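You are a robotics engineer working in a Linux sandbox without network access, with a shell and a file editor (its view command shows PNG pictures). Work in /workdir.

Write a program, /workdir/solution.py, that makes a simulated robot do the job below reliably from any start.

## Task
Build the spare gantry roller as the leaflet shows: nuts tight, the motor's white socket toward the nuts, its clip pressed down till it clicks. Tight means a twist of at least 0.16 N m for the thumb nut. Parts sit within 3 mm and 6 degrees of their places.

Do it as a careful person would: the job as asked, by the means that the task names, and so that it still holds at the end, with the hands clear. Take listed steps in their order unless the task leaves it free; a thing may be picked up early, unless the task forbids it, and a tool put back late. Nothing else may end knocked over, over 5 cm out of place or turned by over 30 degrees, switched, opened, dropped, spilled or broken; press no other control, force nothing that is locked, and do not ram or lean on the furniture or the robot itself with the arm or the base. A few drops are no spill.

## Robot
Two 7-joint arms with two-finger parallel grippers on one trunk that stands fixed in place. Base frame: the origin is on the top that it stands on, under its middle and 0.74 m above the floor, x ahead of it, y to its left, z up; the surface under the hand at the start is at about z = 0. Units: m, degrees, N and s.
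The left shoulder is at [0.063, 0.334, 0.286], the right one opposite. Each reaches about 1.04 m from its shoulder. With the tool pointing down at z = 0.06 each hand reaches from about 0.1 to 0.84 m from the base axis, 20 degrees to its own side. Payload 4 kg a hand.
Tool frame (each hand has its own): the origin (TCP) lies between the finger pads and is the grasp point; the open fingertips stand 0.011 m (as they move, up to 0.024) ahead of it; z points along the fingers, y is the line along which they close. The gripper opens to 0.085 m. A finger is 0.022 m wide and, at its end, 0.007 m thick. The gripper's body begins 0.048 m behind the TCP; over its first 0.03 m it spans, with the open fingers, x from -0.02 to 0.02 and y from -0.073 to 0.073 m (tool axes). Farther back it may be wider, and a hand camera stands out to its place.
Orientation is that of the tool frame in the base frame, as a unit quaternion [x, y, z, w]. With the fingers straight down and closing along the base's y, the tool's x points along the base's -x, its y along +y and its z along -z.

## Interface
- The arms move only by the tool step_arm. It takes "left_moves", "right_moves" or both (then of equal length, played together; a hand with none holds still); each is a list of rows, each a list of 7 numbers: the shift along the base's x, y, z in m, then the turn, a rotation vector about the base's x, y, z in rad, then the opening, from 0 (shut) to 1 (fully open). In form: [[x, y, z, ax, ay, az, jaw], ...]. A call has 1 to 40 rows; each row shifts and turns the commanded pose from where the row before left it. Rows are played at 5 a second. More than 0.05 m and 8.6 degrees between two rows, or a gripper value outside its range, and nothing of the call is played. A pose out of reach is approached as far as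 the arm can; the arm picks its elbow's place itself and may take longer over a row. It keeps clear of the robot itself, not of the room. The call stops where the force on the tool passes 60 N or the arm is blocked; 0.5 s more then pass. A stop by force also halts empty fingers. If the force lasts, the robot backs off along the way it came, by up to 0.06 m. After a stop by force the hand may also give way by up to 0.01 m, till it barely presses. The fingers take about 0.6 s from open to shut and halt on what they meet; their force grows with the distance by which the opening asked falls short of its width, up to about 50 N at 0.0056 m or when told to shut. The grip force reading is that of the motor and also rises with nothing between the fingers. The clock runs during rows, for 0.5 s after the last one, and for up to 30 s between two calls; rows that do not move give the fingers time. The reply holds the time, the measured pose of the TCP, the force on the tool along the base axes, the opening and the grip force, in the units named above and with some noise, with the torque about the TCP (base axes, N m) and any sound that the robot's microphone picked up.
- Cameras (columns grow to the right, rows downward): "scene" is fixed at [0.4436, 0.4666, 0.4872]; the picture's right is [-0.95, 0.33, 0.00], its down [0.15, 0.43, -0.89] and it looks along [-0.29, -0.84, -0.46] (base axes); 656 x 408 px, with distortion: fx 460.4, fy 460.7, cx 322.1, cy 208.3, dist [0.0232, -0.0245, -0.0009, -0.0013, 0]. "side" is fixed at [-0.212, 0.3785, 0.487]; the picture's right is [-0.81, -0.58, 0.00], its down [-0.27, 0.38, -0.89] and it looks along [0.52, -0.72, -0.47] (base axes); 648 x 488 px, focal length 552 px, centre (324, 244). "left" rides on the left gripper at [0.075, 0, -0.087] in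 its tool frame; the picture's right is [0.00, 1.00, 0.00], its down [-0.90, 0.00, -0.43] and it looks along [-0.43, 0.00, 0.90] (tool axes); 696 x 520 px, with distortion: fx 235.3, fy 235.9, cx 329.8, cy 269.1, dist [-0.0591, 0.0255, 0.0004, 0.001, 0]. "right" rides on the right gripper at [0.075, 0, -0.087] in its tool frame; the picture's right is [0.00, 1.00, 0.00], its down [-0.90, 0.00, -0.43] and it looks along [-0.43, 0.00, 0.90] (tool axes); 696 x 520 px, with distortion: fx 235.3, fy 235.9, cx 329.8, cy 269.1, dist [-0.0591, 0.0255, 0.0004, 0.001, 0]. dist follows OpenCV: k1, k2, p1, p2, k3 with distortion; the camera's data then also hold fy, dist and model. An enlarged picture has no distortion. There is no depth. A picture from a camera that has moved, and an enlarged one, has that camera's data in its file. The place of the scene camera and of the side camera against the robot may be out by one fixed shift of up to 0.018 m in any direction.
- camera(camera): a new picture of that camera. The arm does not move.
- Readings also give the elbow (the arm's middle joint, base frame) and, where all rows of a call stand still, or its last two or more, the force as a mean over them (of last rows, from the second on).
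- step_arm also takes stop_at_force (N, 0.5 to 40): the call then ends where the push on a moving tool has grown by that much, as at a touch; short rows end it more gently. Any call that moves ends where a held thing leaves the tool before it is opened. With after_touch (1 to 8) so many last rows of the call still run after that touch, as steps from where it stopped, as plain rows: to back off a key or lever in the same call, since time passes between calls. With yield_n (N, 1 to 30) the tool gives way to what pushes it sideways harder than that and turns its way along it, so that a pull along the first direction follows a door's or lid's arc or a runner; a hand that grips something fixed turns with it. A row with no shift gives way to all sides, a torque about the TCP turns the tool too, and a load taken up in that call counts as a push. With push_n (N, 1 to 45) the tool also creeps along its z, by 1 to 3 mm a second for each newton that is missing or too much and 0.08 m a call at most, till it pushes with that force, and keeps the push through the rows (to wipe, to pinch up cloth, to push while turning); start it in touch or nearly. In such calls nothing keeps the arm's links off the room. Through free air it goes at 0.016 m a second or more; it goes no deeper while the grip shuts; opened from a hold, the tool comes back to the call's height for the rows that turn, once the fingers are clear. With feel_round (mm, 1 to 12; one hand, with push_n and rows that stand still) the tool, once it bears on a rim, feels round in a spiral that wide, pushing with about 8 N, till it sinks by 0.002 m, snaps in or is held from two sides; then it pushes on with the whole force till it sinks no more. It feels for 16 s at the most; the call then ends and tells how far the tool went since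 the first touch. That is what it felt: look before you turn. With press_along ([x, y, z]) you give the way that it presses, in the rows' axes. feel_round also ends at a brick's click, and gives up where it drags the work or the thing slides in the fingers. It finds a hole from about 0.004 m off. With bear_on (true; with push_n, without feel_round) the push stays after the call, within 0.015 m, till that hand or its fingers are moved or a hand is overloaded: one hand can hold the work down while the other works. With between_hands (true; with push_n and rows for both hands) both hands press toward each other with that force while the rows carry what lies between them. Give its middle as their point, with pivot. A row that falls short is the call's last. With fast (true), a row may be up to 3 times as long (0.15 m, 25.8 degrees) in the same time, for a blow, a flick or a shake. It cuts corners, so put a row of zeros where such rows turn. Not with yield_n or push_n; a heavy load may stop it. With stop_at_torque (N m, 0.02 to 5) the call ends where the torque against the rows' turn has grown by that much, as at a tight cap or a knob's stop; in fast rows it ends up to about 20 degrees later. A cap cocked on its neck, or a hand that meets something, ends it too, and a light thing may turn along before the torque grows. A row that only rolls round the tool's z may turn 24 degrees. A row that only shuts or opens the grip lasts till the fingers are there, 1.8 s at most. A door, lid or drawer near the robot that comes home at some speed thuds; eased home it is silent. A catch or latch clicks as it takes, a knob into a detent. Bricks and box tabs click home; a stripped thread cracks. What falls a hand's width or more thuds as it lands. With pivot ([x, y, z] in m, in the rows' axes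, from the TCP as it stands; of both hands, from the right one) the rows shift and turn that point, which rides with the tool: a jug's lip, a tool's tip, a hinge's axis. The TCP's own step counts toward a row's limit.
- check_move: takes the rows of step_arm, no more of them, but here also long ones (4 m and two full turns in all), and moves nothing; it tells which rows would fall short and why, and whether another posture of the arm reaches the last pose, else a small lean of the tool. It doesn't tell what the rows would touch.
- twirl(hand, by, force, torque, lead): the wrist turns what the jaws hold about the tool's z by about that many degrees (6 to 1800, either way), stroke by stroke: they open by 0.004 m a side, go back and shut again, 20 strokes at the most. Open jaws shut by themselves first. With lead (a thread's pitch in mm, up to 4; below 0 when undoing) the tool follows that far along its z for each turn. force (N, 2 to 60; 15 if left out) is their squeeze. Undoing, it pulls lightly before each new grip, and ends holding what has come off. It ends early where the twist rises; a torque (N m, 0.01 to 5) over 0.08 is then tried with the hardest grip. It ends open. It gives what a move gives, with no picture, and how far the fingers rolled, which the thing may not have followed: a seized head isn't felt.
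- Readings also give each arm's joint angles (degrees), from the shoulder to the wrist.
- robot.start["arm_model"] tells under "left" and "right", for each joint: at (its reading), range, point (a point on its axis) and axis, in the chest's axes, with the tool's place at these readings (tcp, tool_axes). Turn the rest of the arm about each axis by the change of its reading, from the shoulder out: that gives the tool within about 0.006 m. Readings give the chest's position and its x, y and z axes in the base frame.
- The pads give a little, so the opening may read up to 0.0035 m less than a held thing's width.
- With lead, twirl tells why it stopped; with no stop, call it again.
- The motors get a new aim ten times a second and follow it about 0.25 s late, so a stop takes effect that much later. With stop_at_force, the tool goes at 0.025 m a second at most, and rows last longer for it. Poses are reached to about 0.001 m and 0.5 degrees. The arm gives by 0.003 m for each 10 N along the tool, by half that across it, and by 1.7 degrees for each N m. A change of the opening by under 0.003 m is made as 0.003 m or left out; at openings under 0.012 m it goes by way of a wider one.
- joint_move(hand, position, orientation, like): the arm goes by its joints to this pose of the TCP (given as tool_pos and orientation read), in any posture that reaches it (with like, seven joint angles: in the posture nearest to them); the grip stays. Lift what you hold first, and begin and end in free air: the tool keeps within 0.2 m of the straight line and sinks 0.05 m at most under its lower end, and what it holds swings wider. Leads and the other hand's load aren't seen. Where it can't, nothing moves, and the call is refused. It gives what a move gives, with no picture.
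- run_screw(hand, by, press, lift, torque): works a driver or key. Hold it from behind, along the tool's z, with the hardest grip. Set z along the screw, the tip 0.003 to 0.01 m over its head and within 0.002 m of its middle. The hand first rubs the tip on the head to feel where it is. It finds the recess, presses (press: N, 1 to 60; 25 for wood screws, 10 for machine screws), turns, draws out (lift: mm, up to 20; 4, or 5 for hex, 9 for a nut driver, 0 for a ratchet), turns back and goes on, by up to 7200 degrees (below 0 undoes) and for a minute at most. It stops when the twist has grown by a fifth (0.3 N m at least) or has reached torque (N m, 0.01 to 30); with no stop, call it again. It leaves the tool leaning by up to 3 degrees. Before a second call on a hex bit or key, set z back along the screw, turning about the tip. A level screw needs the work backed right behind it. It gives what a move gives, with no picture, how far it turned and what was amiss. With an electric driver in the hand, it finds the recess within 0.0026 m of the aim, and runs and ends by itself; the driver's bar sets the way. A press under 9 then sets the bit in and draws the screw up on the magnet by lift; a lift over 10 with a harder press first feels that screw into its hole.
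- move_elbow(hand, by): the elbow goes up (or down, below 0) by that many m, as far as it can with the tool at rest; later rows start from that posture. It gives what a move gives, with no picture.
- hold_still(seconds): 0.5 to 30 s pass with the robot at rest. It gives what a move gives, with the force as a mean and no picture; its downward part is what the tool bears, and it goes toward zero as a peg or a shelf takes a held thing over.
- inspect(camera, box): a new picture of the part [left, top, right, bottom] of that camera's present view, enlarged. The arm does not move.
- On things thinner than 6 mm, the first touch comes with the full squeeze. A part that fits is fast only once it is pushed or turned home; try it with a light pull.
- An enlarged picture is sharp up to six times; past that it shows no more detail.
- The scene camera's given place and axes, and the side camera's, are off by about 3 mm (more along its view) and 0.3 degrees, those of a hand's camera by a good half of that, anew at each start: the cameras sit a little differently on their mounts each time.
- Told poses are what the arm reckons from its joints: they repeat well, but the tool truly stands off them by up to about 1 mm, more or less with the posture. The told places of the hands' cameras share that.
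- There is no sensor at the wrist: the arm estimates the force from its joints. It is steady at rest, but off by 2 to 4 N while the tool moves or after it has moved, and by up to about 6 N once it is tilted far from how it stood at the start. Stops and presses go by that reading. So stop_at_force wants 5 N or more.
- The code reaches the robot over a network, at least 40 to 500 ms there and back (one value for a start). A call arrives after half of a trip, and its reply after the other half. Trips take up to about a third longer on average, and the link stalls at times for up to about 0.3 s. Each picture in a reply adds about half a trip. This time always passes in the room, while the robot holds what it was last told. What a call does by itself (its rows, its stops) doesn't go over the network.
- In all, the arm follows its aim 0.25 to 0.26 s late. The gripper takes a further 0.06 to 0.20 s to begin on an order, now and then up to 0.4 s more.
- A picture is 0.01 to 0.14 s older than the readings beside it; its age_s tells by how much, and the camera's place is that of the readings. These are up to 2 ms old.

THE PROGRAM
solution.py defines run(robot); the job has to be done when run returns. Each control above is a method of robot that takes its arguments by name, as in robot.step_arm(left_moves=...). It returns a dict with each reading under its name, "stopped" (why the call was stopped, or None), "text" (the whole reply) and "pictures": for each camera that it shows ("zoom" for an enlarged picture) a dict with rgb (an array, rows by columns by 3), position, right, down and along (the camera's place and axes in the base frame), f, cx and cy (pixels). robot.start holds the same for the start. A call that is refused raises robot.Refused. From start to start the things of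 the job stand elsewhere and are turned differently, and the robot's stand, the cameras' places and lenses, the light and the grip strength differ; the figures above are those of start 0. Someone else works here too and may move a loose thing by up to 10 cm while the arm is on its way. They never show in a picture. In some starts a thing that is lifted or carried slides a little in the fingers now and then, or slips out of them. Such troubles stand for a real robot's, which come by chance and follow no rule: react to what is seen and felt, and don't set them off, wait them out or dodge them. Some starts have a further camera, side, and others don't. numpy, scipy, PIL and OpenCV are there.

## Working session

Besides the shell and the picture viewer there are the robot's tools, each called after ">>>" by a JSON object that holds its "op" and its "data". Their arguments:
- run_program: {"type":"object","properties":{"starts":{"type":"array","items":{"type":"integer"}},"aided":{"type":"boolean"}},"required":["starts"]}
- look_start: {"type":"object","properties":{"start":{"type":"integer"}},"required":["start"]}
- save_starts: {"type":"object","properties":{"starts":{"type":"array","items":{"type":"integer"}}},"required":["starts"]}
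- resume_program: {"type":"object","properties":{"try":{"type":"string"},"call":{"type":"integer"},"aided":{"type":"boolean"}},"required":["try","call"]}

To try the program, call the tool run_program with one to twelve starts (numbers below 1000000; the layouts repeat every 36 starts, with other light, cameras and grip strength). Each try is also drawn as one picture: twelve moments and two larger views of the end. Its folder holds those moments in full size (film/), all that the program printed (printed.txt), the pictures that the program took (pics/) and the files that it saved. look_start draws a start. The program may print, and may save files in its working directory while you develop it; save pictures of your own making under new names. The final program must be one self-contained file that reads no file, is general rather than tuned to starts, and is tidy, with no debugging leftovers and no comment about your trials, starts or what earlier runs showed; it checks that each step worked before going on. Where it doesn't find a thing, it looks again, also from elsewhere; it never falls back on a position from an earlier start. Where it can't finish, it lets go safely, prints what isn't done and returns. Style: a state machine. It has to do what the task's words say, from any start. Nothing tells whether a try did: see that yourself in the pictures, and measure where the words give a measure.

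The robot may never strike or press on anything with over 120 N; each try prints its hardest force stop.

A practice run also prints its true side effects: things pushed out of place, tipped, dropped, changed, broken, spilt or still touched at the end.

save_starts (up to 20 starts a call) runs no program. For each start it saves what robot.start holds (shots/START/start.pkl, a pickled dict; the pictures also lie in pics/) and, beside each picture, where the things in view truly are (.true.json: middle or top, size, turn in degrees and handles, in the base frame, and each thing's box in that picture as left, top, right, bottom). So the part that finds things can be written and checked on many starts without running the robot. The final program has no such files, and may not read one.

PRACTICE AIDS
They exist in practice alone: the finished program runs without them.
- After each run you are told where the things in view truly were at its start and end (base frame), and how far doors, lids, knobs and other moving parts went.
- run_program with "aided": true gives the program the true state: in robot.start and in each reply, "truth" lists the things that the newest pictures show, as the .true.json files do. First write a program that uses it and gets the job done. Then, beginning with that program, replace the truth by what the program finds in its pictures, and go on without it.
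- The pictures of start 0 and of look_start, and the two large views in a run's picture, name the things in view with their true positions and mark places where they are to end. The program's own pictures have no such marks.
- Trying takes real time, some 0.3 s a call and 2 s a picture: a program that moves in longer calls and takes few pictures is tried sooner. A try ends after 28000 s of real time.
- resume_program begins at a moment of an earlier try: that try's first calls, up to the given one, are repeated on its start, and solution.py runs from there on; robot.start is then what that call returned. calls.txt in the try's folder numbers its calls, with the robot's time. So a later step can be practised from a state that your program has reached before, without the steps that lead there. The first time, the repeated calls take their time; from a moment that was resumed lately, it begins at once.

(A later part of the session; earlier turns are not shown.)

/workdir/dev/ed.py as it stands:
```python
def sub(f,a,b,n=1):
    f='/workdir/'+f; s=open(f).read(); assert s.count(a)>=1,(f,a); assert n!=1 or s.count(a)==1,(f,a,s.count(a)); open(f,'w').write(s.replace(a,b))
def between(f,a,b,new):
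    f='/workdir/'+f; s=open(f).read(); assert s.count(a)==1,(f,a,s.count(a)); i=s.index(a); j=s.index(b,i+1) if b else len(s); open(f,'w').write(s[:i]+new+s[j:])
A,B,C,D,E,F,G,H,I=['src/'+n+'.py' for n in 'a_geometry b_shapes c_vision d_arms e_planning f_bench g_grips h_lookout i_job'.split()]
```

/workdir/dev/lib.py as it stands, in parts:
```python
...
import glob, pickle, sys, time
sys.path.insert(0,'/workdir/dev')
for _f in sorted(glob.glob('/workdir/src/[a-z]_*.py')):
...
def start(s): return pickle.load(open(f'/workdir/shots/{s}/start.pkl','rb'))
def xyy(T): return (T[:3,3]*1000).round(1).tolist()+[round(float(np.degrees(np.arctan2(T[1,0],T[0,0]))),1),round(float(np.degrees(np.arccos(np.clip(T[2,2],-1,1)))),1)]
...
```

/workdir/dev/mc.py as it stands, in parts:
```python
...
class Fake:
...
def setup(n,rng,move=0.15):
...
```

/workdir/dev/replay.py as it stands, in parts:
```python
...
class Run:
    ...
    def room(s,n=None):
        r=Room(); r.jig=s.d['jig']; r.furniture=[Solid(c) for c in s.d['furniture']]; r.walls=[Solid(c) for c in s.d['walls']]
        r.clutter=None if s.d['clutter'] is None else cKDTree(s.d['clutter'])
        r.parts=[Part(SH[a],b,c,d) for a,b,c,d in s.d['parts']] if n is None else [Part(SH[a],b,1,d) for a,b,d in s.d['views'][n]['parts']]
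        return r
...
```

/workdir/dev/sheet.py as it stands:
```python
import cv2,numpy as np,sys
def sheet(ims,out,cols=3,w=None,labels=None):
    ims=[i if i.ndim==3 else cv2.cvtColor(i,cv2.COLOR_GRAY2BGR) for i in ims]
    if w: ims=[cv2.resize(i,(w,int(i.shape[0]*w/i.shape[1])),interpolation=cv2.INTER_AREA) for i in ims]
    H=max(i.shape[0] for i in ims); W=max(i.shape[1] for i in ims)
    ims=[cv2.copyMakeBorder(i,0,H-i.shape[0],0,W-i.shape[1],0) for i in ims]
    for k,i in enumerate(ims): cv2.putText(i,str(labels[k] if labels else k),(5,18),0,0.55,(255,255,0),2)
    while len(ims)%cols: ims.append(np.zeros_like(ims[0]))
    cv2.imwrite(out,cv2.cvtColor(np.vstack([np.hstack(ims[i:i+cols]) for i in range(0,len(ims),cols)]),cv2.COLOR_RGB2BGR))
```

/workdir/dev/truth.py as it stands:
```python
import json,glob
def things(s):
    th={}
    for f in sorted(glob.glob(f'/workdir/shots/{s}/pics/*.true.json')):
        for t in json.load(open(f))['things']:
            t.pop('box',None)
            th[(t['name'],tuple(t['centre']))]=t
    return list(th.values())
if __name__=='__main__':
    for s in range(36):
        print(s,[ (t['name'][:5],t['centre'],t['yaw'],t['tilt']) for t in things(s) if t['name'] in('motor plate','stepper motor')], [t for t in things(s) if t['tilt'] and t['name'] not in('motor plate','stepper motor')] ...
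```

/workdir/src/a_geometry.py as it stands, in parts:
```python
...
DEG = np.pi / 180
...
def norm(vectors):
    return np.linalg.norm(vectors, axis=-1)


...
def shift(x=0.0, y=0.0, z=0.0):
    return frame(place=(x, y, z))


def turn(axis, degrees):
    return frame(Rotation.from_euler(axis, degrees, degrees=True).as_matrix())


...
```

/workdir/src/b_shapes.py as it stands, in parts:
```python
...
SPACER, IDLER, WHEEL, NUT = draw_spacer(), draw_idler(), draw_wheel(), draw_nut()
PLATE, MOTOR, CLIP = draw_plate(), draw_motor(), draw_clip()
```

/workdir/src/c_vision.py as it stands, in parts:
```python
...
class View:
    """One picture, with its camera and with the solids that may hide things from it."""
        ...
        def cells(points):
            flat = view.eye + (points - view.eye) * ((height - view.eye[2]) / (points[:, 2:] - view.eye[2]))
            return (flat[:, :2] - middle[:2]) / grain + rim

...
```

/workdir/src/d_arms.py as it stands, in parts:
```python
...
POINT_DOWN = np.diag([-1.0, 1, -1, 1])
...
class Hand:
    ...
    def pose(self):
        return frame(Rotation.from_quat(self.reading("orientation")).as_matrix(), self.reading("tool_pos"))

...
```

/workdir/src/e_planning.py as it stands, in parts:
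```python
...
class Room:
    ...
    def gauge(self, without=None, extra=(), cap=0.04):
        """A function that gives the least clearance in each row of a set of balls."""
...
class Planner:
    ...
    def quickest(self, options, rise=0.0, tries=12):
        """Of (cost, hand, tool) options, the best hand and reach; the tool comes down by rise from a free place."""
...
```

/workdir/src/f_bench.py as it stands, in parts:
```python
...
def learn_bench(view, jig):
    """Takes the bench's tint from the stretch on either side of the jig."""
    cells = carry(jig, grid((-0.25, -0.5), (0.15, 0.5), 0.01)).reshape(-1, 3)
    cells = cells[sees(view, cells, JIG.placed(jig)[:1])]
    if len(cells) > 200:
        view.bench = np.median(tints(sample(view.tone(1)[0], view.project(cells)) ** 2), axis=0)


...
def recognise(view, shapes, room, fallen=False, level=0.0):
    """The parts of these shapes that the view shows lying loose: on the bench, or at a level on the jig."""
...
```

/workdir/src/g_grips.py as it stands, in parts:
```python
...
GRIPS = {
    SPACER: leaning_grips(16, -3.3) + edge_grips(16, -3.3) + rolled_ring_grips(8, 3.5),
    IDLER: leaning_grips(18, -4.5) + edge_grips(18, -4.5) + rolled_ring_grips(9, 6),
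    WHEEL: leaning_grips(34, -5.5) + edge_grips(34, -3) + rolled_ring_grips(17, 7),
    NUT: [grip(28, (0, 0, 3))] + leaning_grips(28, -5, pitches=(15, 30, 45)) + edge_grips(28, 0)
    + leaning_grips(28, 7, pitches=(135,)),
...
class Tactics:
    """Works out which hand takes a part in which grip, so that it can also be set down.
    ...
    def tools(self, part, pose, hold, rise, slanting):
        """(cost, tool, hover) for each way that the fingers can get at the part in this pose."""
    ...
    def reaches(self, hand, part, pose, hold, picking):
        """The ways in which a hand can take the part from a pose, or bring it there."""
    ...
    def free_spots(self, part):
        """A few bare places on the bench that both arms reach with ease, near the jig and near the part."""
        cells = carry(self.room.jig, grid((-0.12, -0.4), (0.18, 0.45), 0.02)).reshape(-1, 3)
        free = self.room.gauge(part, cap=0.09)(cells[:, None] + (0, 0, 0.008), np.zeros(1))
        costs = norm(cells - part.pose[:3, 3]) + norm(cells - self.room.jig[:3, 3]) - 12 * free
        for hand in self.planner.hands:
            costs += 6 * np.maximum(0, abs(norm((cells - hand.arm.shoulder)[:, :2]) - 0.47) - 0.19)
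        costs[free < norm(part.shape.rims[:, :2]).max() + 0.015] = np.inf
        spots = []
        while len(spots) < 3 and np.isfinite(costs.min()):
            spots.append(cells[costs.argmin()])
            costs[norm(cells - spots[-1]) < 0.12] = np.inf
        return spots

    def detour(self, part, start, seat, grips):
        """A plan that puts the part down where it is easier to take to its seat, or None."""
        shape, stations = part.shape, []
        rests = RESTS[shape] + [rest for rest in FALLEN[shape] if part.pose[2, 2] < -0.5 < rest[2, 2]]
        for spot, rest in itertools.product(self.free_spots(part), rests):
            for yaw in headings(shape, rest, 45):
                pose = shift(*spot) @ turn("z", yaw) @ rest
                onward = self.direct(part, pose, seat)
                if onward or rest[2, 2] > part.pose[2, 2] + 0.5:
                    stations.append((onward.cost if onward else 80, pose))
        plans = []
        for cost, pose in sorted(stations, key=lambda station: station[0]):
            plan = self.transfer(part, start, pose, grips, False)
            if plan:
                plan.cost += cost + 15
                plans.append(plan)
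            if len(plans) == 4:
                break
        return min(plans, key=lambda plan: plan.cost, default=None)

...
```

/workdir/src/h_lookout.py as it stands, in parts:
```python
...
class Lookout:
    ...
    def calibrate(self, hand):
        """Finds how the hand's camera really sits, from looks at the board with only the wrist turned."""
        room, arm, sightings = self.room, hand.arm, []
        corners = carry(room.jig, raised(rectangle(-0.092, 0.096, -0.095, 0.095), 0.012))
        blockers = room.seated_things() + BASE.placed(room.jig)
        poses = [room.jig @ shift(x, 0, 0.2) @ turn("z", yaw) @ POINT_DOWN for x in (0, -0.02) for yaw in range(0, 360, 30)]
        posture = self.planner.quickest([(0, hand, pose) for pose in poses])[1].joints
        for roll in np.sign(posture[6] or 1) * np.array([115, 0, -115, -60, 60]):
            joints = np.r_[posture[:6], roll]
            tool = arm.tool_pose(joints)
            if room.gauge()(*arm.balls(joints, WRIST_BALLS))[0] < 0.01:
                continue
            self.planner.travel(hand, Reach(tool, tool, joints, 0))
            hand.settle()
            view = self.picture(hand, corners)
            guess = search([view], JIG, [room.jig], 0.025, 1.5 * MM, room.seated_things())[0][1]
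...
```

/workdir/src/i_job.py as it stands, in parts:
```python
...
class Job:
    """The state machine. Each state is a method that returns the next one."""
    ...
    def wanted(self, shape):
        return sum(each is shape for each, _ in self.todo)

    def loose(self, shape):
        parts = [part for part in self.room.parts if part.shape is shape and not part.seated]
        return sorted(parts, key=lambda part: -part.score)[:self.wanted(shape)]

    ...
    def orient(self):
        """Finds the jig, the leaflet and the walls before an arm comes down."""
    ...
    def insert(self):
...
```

```bash
cd /workdir && pkill -f mc.py; sleep 1; pkill -f mc.py; cat > /tmp/e7.py <<'E'
import sys; sys.path.insert(0,'/workdir/dev')
from ed import *
sub(G,'''        free = self.room.gauge(part, cap=0.09)(cells[:, None] + (0, 0, 0.008), np.zeros(1))
        costs = norm(cells - part.pose[:3, 3]) + norm(cells - self.room.jig[:3, 3]) - 12 * free
''','''        free = self.room.gauge(part, cap=0.1)(cells[:, None] + (0, 0, 0.008), np.zeros(1))
        costs = norm(cells - part.pose[:3, 3]) + norm(cells - self.room.jig[:3, 3]) - 12 * free
''')
sub(G,'''norm(part.shape.rims[:, :2]).max() + 0.015] = np.inf''','''norm(part.shape.rims[:, :2]).max() + 0.01] = np.inf''')
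sub(G,'''                if onward or rest[2, 2] > part.pose[2, 2] + 0.5:
                    stations.append((onward.cost if onward else 80, pose))
''','''                stations.append((onward.cost if onward else 80 if rest[2, 2] > part.pose[2, 2] + 0.5 else 120, pose))
''')
sub(H,'''        poses = [room.jig @ shift(x, 0, 0.2) @ turn("z", yaw) @ POINT_DOWN for x in (0, -0.02) for yaw in range(0, 360, 30)]
        posture = self.planner.quickest([(0, hand, pose) for pose in poses])[1].joints
''','''        bearing = np.arctan2(*(room.jig[:3, 3] - arm.shoulder)[1::-1]) / DEG
        options = [(abs(lean) + 100 * abs(x), hand, room.jig @ shift(x) @ turn("z", bearing) @ turn("y", lean) @ shift(z=0.2)
                    @ turn("z", yaw) @ POINT_DOWN) for x in (0, -0.02) for lean in (0, 8, -8, -16) for yaw in range(0, 360, 30)]
        posture = self.planner.quickest(options)[1].joints
''')
E
python /tmp/e7.py; cat > /tmp/a.py <<'E'
import sys; sys.path.insert(0,'/workdir/dev')
from mc import *
print(norm(PLATE.rims[:,:2]).max())
j=setup(19,np.random.default_rng(119))
while j.todo[0][0] is not NUT or j.wanted(NUT)>1:
    p=max(j.loose(j.todo[0][0]),key=lambda p:p.pose[0,3]); p.pose=j.seat; p.seated=True; j.todo.pop(0)
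p=j.loose(NUT)[0]; T=Tactics(j.planner,{h:0 for h in j.hands}); print(xyy(p.pose),xyy(j.seat),T.free_spots(p))
tl=T.tools(p,j.seat,GRIPS[NUT][0],.03,False); print(len(tl),[len(T.reaches(h,p,j.seat,GRIPS[NUT][0],False)) for h in j.hands])
x=T.detour(p,p.pose,j.seat,GRIPS[NUT]); print(x and x.cost)
E
python /tmp/a.py; cat > dev/clips.py <<'E'
from lib import *
from mc import Fake
out={}
for n in range(36):
    j=Job(Fake(n)); j.orient(); best=None
    for name,pic in j.link.robot.start['pictures'].items():
        v=View(pic); learn_bench(v,j.room.jig)
        for p in recognise(v,[CLIP],j.room):
            if best is None or p.score>best[0]: best=(round(p.score,2),name,xyy(p.pose))
    print(n,best,'r=%.2f'%np.hypot(best[2][0]/1e3-.063,best[2][1]/1e3+.334) if best else '',flush=True); out[n]=best
pickle.dump(out,open('/workdir/dev/clips.pkl','wb'))
E
cd dev; timeout 550 python clips.py
```

```text
0.07738250082946692
[142.0, -380.0, 9.0, -118.4, 0.0] [178.5, -280.0, 67.1, 0.0, 0.0] [array([ 0.23, -0.1 ,  0.  ]), array([0.19, 0.02, 0.  ]), array([0.31, 0.  , 0.  ])]
8 [0, 0]
158.55437085387845
0 (np.float64(0.72), 'left', [427.9, -395.0, 10.7, -66.3, 90.1]) r=0.37
1 (np.float64(0.69), 'right', [181.5, -327.5, 9.7, -56.9, 89.8]) r=0.12
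2 (np.float64(0.51), 'scene', [144.4, -269.8, 11.0, -168.4, 89.9]) r=0.10
3 (np.float64(0.76), 'right', [361.9, -512.2, 10.7, -131.4, 89.7]) r=0.35
4 (np.float64(0.82), 'right', [210.0, -501.4, 10.1, -162.1, 89.9]) r=0.22
5 (np.float64(0.56), 'side', [91.6, -266.3, 10.0, -57.3, 89.9]) r=0.07
6 (np.float64(0.45), 'scene', [154.8, -527.7, 9.8, -38.5, 89.8]) r=0.21
7 (np.float64(0.75), 'left', [443.4, -231.7, 10.6, -31.3, 89.9]) r=0.39
8 (np.float64(0.65), 'side', [387.1, -330.2, 9.3, -74.0, 90.0]) r=0.32
9 (np.float64(0.54), 'right', [463.4, -351.9, 11.0, 124.4, 89.7]) r=0.40
10 (np.float64(0.78), 'right', [331.2, -439.8, 11.9, -33.5, 89.9]) r=0.29
11 (np.float64(0.83), 'right', [350.2, -419.7, 12.3, -13.5, 90.0]) r=0.30
12 (np.float64(0.63), 'right', [363.2, -526.8, 10.5, -51.0, 90.0]) r=0.36
13 (np.float64(0.67), 'right', [469.6, -387.9, 10.2, -4.1, 90.0]) r=0.41
14 (np.float64(0.79), 'right', [223.0, -246.8, 9.2, -49.9, 90.2]) r=0.18
15 (np.float64(0.69), 'side', [120.8, -101.4, 10.7, -95.4, 89.9]) r=0.24
16 (np.float64(0.48), 'right', [514.0, -532.7, 10.7, 12.7, 90.1]) r=0.49
17 (np.float64(0.68), 'right', [357.6, -67.5, 9.9, 5.7, 89.9]) r=0.40
18 (np.float64(0.64), 'right', [239.6, -310.5, 11.6, 108.6, 89.8]) r=0.18
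19 (np.float64(0.73), 'right', [281.2, -624.7, 10.1, 91.0, 89.8]) r=0.36
20 (np.float64(0.75), 'right', [403.7, -431.2, 11.0, 63.8, 90.0]) r=0.35
21 (np.float64(0.67), 'right', [458.6, -275.3, 10.9, 30.1, 90.0]) r=0.40
22 (np.float64(0.58), 'right', [432.9, -405.0, 10.0, 127.6, 90.3]) r=0.38
23 (np.float64(0.72), 'side', [200.6, -340.2, 10.5, -82.5, 90.0]) r=0.14
24 (np.float64(0.69), 'right', [364.0, -225.2, 11.5, -53.3, 89.9]) r=0.32
25 (np.float64(0.65), 'left', [386.3, -503.6, 10.6, 132.4, 89.9]) r=0.37
26 (np.float64(0.46), 'scene', [512.7, -409.0, 10.3, 69.0, 90.1]) r=0.46
27 (np.float64(0.66), 'side', [76.3, -132.9, 10.4, 143.7, 90.0]) r=0.20
28 (np.float64(0.62), 'side', [321.6, -638.4, 10.0, -83.8, 89.9]) r=0.40
29 (np.float64(0.52), 'side', [75.2, -165.2, 10.1, 87.9, 89.9]) r=0.17
30 (np.float64(0.71), 'right', [457.0, -84.4, 11.2, 96.9, 89.8]) r=0.47
31 (np.float64(0.65), 'right', [466.0, -719.3, 11.6, -111.0, 89.7]) r=0.56
32 (np.float64(0.61), 'side', [147.6, -422.6, 9.8, -90.0, 90.2]) r=0.12
33 (np.float64(0.72), 'right', [301.0, -307.1, 11.3, 111.5, 89.8]) r=0.24
34 (np.float64(0.65), 'left', [370.4, -218.5, 10.7, -109.2, 89.7]) r=0.33
35 (np.float64(0.68), 'right', [412.5, -724.4, 10.7, -92.7, 90.1]) r=0.52
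```

```bash
cd /workdir; ls; ls src dev; wc -l src/*.py; cat build.sh
```

```text
__pycache__
build.sh
dev
pics
resume.sh
runs
shots
solution.py
src
src_ctx5
src_ctx6
start0
view
dev:
_resume.py
ba.py
base0.py
c1.py
cam0.py
clips.pkl
clips.py
cp.py
ed.py
fake.py
hooks.py
jigs.pkl
jp.pkl
jp2.pkl
k1.py
kin0.py
lib.py
m1.py
m2.py
m3.py
m4.py
m5.py
m6.py
m7.py
m8.py
map.py
mc.py
motor0.pkl
overview.py
quick.py
r_clip.py
r_motor.py
r_nut.py
r_plate.py
refine.py
replay.py
rings.py
sheet.py
show.sh
sum.sh
t1.py
t10.py
t11.py
t12.py
t2.py
t3.py
t4.py
t5.py
t6.py
t7.py
t8.py
t9.py
timing.py
truth.py
why.py
x1.py
x2.py
x3.py
x4.py

src:
a_geometry.py
b_shapes.py
c_vision.py
d_arms.py
e_planning.py
f_bench.py
g_grips.py
h_lookout.py
i_job.py
   163 src/a_geometry.py
   275 src/b_shapes.py
   241 src/c_vision.py
   286 src/d_arms.py
   256 src/e_planning.py
   199 src/f_bench.py
   209 src/g_grips.py
   172 src/h_lookout.py
   405 src/i_job.py
  2206 total
#!/bin/bash
cd /workdir
if [ "$1" = final ]; then cat src/[a-z]_*.py > solution.py; else cat src/[a-z]_*.py dev/hooks.py $1 > solution.py; fi
python -m py_compile solution.py && wc -l solution.py
```

```bash
cd /workdir; cat src/e_planning.py
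```

```text
# ---------------------------------------------------------------- the room and the ways through it

MAST = [prism(circle(53, count=12), 0, 42), prism(circle(47, count=12), 42, 88), box(-112, 73, -28, 28, 85, 115),
        Solid(np.vstack([raised(rectangle(-10, 28, -16, 16), 110), raised(rectangle(-230, -180, -16, 16), 900)]) * MM)]
ARM_BASES = [solid for y in (330, -330) for solid in (
    prism(circle(47, 60, y, 12), 0, 235), prism(circle(64, 60, y, 12), 235, 338), box(2, 30, y - 25, y + 25, 0, 100))]
NEXT_WORKPLACE = box(170, 600, 560, 1300, 0, 300)
STEEPEST = 52    # degrees that the tool may lean from upright
SWEEP = 125      # degrees that it may roll to either side while it turns a nut


@dataclass(eq=False)
class Part:
    shape: Shape
    pose: np.ndarray
    score: float = 1.0
    seated: bool = False
    tried: list = field(default_factory=list)    # poses of the tool that have failed with it

    def solids(self):
        return self.shape.placed(self.pose)


class Room:
    """What the arms must keep clear of."""

    def __init__(self):
        self.jig = None
        self.furniture, self.walls, self.parts = [], [], []
        self.ghosts = []    # sightings that came to nothing
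        self.clutter = None

    def tall_things(self):
        return MAST + ARM_BASES + self.furniture

    def seated_things(self):
        return [solid for part in self.parts if part.seated for solid in part.solids()]

    def small_things(self, without=None):
        solids = [] if self.jig is None else JIG.placed(self.jig)
        return solids + [solid for part in self.parts if part is not without for solid in part.solids()]

    def gauge(self, without=None, extra=(), cap=0.04):
        """A function that gives the least clearance in each row of a set of balls."""
        tall, small = self.tall_things() + self.walls + list(extra), self.small_things(without)

        def clearance(centres, radii):
            points, sizes = centres.reshape(-1, 3), np.broadcast_to(radii, centres.shape[:-1]).ravel()
            free = distance_to(tall, points, cap + radii.max()) - sizes - 0.003
            low = np.flatnonzero(points[:, 2] - sizes < 0.125 + cap)
            if len(low):
                reach = cap + sizes[low].max()
                near = distance_to(small, points[low], reach)
                if self.clutter is not None:
                    near = np.minimum(near, self.clutter.query(points[low], distance_upper_bound=reach)[0] - 0.002)
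                free[low] = np.minimum(free[low], near - sizes[low])
            return np.minimum(free, cap).reshape(centres.shape[:-1]).min(-1)

        return clearance


@dataclass
class Reach:
    """A way to bring the tool to a pose: by the joints to the hover, then straight on."""
    tool: np.ndarray
    hover: np.ndarray
    joints: np.ndarray
    cost: float


def travel_time(start, end):
    return abs(np.asarray(end) - start).max(-1) / 20 + abs(np.asarray(end) - start).sum(-1) / 200


def outline_balls(shape, pose):
    points = np.vstack([shape.rims[::3, :3], *(solid.corners[::2] for solid in shape.solids)])
    return raised(carry(pose, points), 0)


class Planner:
    """Chooses postures and routes, and keeps the idle arm out of the way. Costs are in seconds."""

    def __init__(self, room, hands):
        self.room, self.hands = room, hands
        self.dice = np.random.default_rng(0)
        self.working = hands[1]

    def other(self, hand):
        return next(other for other in self.hands if other is not hand)

    def change_cost(self, hand):
        return 6 * (hand is not self.working) + 10 * (not hand.calibrated)

    def hand_cost(self, clearance, tool, hover, balls):
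        """The cost of the tool's straight way from the hover; infinite where it would touch."""
        way = hover[:3, 3] - tool[:3, 3]
        centres = carry(tool, balls[:, :3])
        if (centres[:, 2] - balls[:, 3] * 1.1).min() < 0.5 * MM:
            return np.inf
        free = clearance(centres + np.array([0, 0.15, 0.35, 0.65, 1])[:, None, None] * way, balls[:, 3]).min()
        return np.inf if free < 0.7 * MM else 6 * max(0.0, 1 - free / 0.012) + 25 * max(0.0, 1 - free / 0.004) ** 2

    def reach(self, hand, clearance, tool, hover, cost=0.0):
        """The arm's best posture for a straight way between hover and tool, or None."""
        arm = hand.arm
        low, swivel = arm.postures(tool)
        if not len(low):
            return None
        high, reached = arm.solve(low, hover)
        slack = np.minimum(arm.slack(low), arm.slack(high))
        free = clearance(*arm.balls(np.vstack([low, high]), WRIST_BALLS[3:7])).reshape(2, -1).min(0)
        costs = swivel / 25 + np.maximum(0, 14 - slack) ** 2 / 12 + 12 * (1 - free / 0.04) ** 2
        costs[~reached | (slack < 1.5) | (free < 0.002)] = np.inf
        best = (costs + 0.3 * travel_time(hand.joints, high)).argmin()
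        return Reach(tool, hover, high[best], cost + costs[best]) if np.isfinite(costs[best]) else None

    def quickest(self, options, rise=0.0, tries=12):
        """Of (cost, hand, tool) options, the best hand and reach; the tool comes down by rise from a free place."""
        clearance, balls, found = self.room.gauge(), gripper(85)[1], []
        for cost, hand, tool in sorted(options, key=lambda option: option[0]):
            hover = shift(z=rise) @ tool
            if clearance(carry(hover, balls[None, :, :3]), balls[:, 3])[0] > 0.02:
                reach = self.reach(hand, clearance, tool, hover, cost + self.dice.uniform(0, 1))
                if reach:
                    found.append((reach.cost + travel_time(hand.joints, reach.joints), hand, reach))
            if len(found) == tries:
                break
        if not found:
            raise Trouble("no arm can get there")
        return min(found, key=lambda option: option[0])[1:]

    def roll_range(self, hand, nut, tool, gap):
        """How far the open hand may roll back and onward from the tool's pose, in degrees."""
        arm, idle = hand.arm, self.other(hand)
        clearance = self.room.gauge(nut, idle.arm.solids(idle.joints))
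        middle = arm.rolled(hand.joints, tool, np.linspace(spin_to(tool, hand.pose), 0, 15))[-1]
        ends = []
        for rolls in (np.arange(0, -SWEEP - 1, -5), np.arange(0, SWEEP + 1, 5)):
            postures = arm.rolled(middle, tool, rolls)
            free = ((arm.slack(postures, (8, 8, 8, 0, 8, 4, 8)) > 0) & (clearance(*arm.balls(postures, WRIST_BALLS)) > 0.008)
                    & (clearance(*arm.balls(postures, gripper(round(gap / MM))[1])) > 0.7 * MM))
            ends.append(rolls[1:][np.logical_and.accumulate(free[1:])].tolist())
        return min(ends[0], default=0), max(ends[1], default=0)

    def passable(self, hand, clearance, balls, start, end):
        """Whether the joints' straight way is one the robot takes, and clear of everything."""
        places = hand.arm.chain(np.linspace(start, end, 12))[0][:, 7]
        line = unit(places[-1] - places[0])
        along = np.clip((places - places[0]) @ line, 0, norm(places[-1] - places[0]))
        if norm(places - places[0] - np.outer(along, line)).max() > 0.18:
            return False
        if places[:, 2].min() < places[[0, -1], 2].min() - 0.04:
            return False
        count = int(max(norm(np.diff(places, axis=0)).sum() / 0.012, abs(end - start).max() / 6)) + 3
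        centres, radii = hand.arm.balls(np.linspace(start, end, count), balls)
        free = np.minimum(clearance(centres, radii), (centres[..., 2] - radii).min(1))
        steps = np.arange(count)
        wanted = np.minimum(free[0] + 0.002 * steps, free[-1] + 0.002 * steps[::-1]) - 0.002
        return bool((free >= np.minimum(wanted, 0.012)).all())

    def route(self, hand, goal, clearance, balls, roundabout=False):
        """Postures that lead from the present one to the goal, or None."""
        arm, start = hand.arm, hand.joints

        def passable(a, b):
            return self.passable(hand, clearance, balls, a, b)

        def lifted(joints, rise):
            above, reached = arm.solve(joints[None], shift(z=rise) @ arm.tool_pose(joints))
            return [above[0]] if reached[0] and arm.slack(above[0]) > 2 else []

        if not roundabout and passable(start, goal):
            return [goal]
        outward, inward = [[start]], [[goal]]
        for rise in (0.04, 0.1, 0.18):
            outward += [[start, via] for via in lifted(start, rise) if passable(start, via)]
            inward += [[via, goal] for via in lifted(goal, rise) if passable(via, goal)]
            for out, back in sorted(itertools.product(outward, inward), key=lambda pair: len(pair[0] + pair[1])):
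                if not roundabout and len(out + back) > 2 and passable(out[-1], back[0]):
                    return out[1:] + back
        scatter = self.dice.normal(size=(800, 7)) * self.dice.uniform(5, 35, (800, 1))
        vias = start + self.dice.uniform(0.1, 0.9, (800, 1)) * (goal - start) + scatter
        vias = vias[arm.slack(vias) > 4]
        vias = vias[(arm.chain(vias)[0][:, 7, 2] > 0.15) & (clearance(*arm.balls(vias, balls[::4])) > 0.025)]
        for via in vias[np.argsort(travel_time(start, vias) + travel_time(goal, vias) + self.dice.uniform(0, 2, len(vias)))][:80]:
            outward.sort(key=lambda out: len(out) + travel_time(out[-1], via))
            inward.sort(key=lambda back: len(back) + travel_time(back[0], via))
            out = next((out + [via] for out in outward[:4] if passable(out[-1], via)), None)
            back = next(([via] + back for back in inward[:4] if passable(via, back[0])), None)
            if out and back:
                return out[1:] + back[1:]
            outward += filter(None, [out])
            inward += filter(None, [back])
        return None

    def follow(self, hand, route, last_pose=None):
        for joints in route[:-1]:
            hand.swing(hand.arm.tool_pose(joints), joints)
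        hand.swing(hand.arm.tool_pose(route[-1]) if last_pose is None else last_pose, route[-1])

    def make_way(self, idle, busy, postures, margin):
        """Parks the idle arm where the busy one, in all those postures, stays a margin off."""
        centres, radii = busy.arm.balls(postures, gripper(85)[1][::12])
        swept = cKDTree(centres.reshape(-1, 3))
        balls = gripper(85)[1]

        def room_left(joints):
            own, sizes = idle.arm.balls(joints, balls[::12])
            return (swept.query(own[:, 1:])[0] - sizes[1:]).min(1) - radii.max()

        if room_left(idle.joints)[0] > margin:
            return
        spread = self.dice.uniform(0.3, 1.3, (1500, 1)) * (45, 35, 20, 30, 15, 20, 0)
        spots = idle.joints + self.dice.normal(size=(1500, 7)) * spread
        places = idle.arm.chain(spots)[0]
        spots = spots[(idle.arm.slack(spots) > 12) & (places[:, 3:, 2].min(1) > 0.3) & (places[:, 3:, 0].min(1) > -0.1)]
        spots = spots[self.room.gauge(cap=0.06)(*idle.arm.balls(spots, balls[::12])) > 0.04]
        costs = travel_time(idle.joints, spots) - 60 * np.minimum(room_left(spots), margin + 0.12)
        clearance = self.room.gauge(extra=busy.arm.solids(busy.joints))
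        for spot in spots[np.argsort(costs)][:8]:
            route = self.route(idle, spot, clearance, balls)
            if route:
                self.follow(idle, route)
                return

    def back_away(self, hand, clearance, balls):
        """A short straight move into the freest space above the hand."""
        ways = 0.07 * STAR[STAR[:, 2] > 0.1]
        centres = carry(hand.order, balls[:, :3])
        free = np.array([clearance(centres + share * ways[:, None], balls[:, 3]) for share in (0.15, 0.4, 0.7, 1)])
        merit = np.where(free.min(0) > 0, free.sum(0) + 0.1 * ways[:, 2], -1)
        if merit.max() > 0:
            hand.move((shift(*ways[merit.argmax()]) @ hand.order, 0.02))

    def travel(self, hand, reach, load=None, in_hand=None, later=()):
        """Brings the hand to the reach's hover; load is the part that it holds, at in_hand."""
        balls = gripper(round(hand.gap / MM))[1]
        if load is not None:
            balls = np.vstack([balls, outline_balls(load.shape, in_hand)])
        idle = self.other(hand)
        low = hand.arm.solve(reach.joints[None], reach.tool)[0]
        stops = [hand.joints, reach.joints, low[0], *later]
        postures = np.vstack([np.linspace(a, b, 8) for a, b in zip(stops, stops[1:])])
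        for attempt in range(3):
            with contextlib.suppress(Refusal):
                self.make_way(idle, hand, postures, (0.02, 0.07, 0.12)[attempt])
            clearance = self.room.gauge(load, idle.arm.solids(idle.joints))
            route = self.route(hand, reach.joints, clearance, balls, roundabout=attempt == 2)
            with contextlib.suppress(Refusal):
                if route:
                    return self.follow(hand, route, reach.hover)
            if hand.pose[2, 3] < 0.25:
                self.back_away(hand, clearance, balls)
        raise Trouble(f"no clear route for the {hand.name} arm")
```

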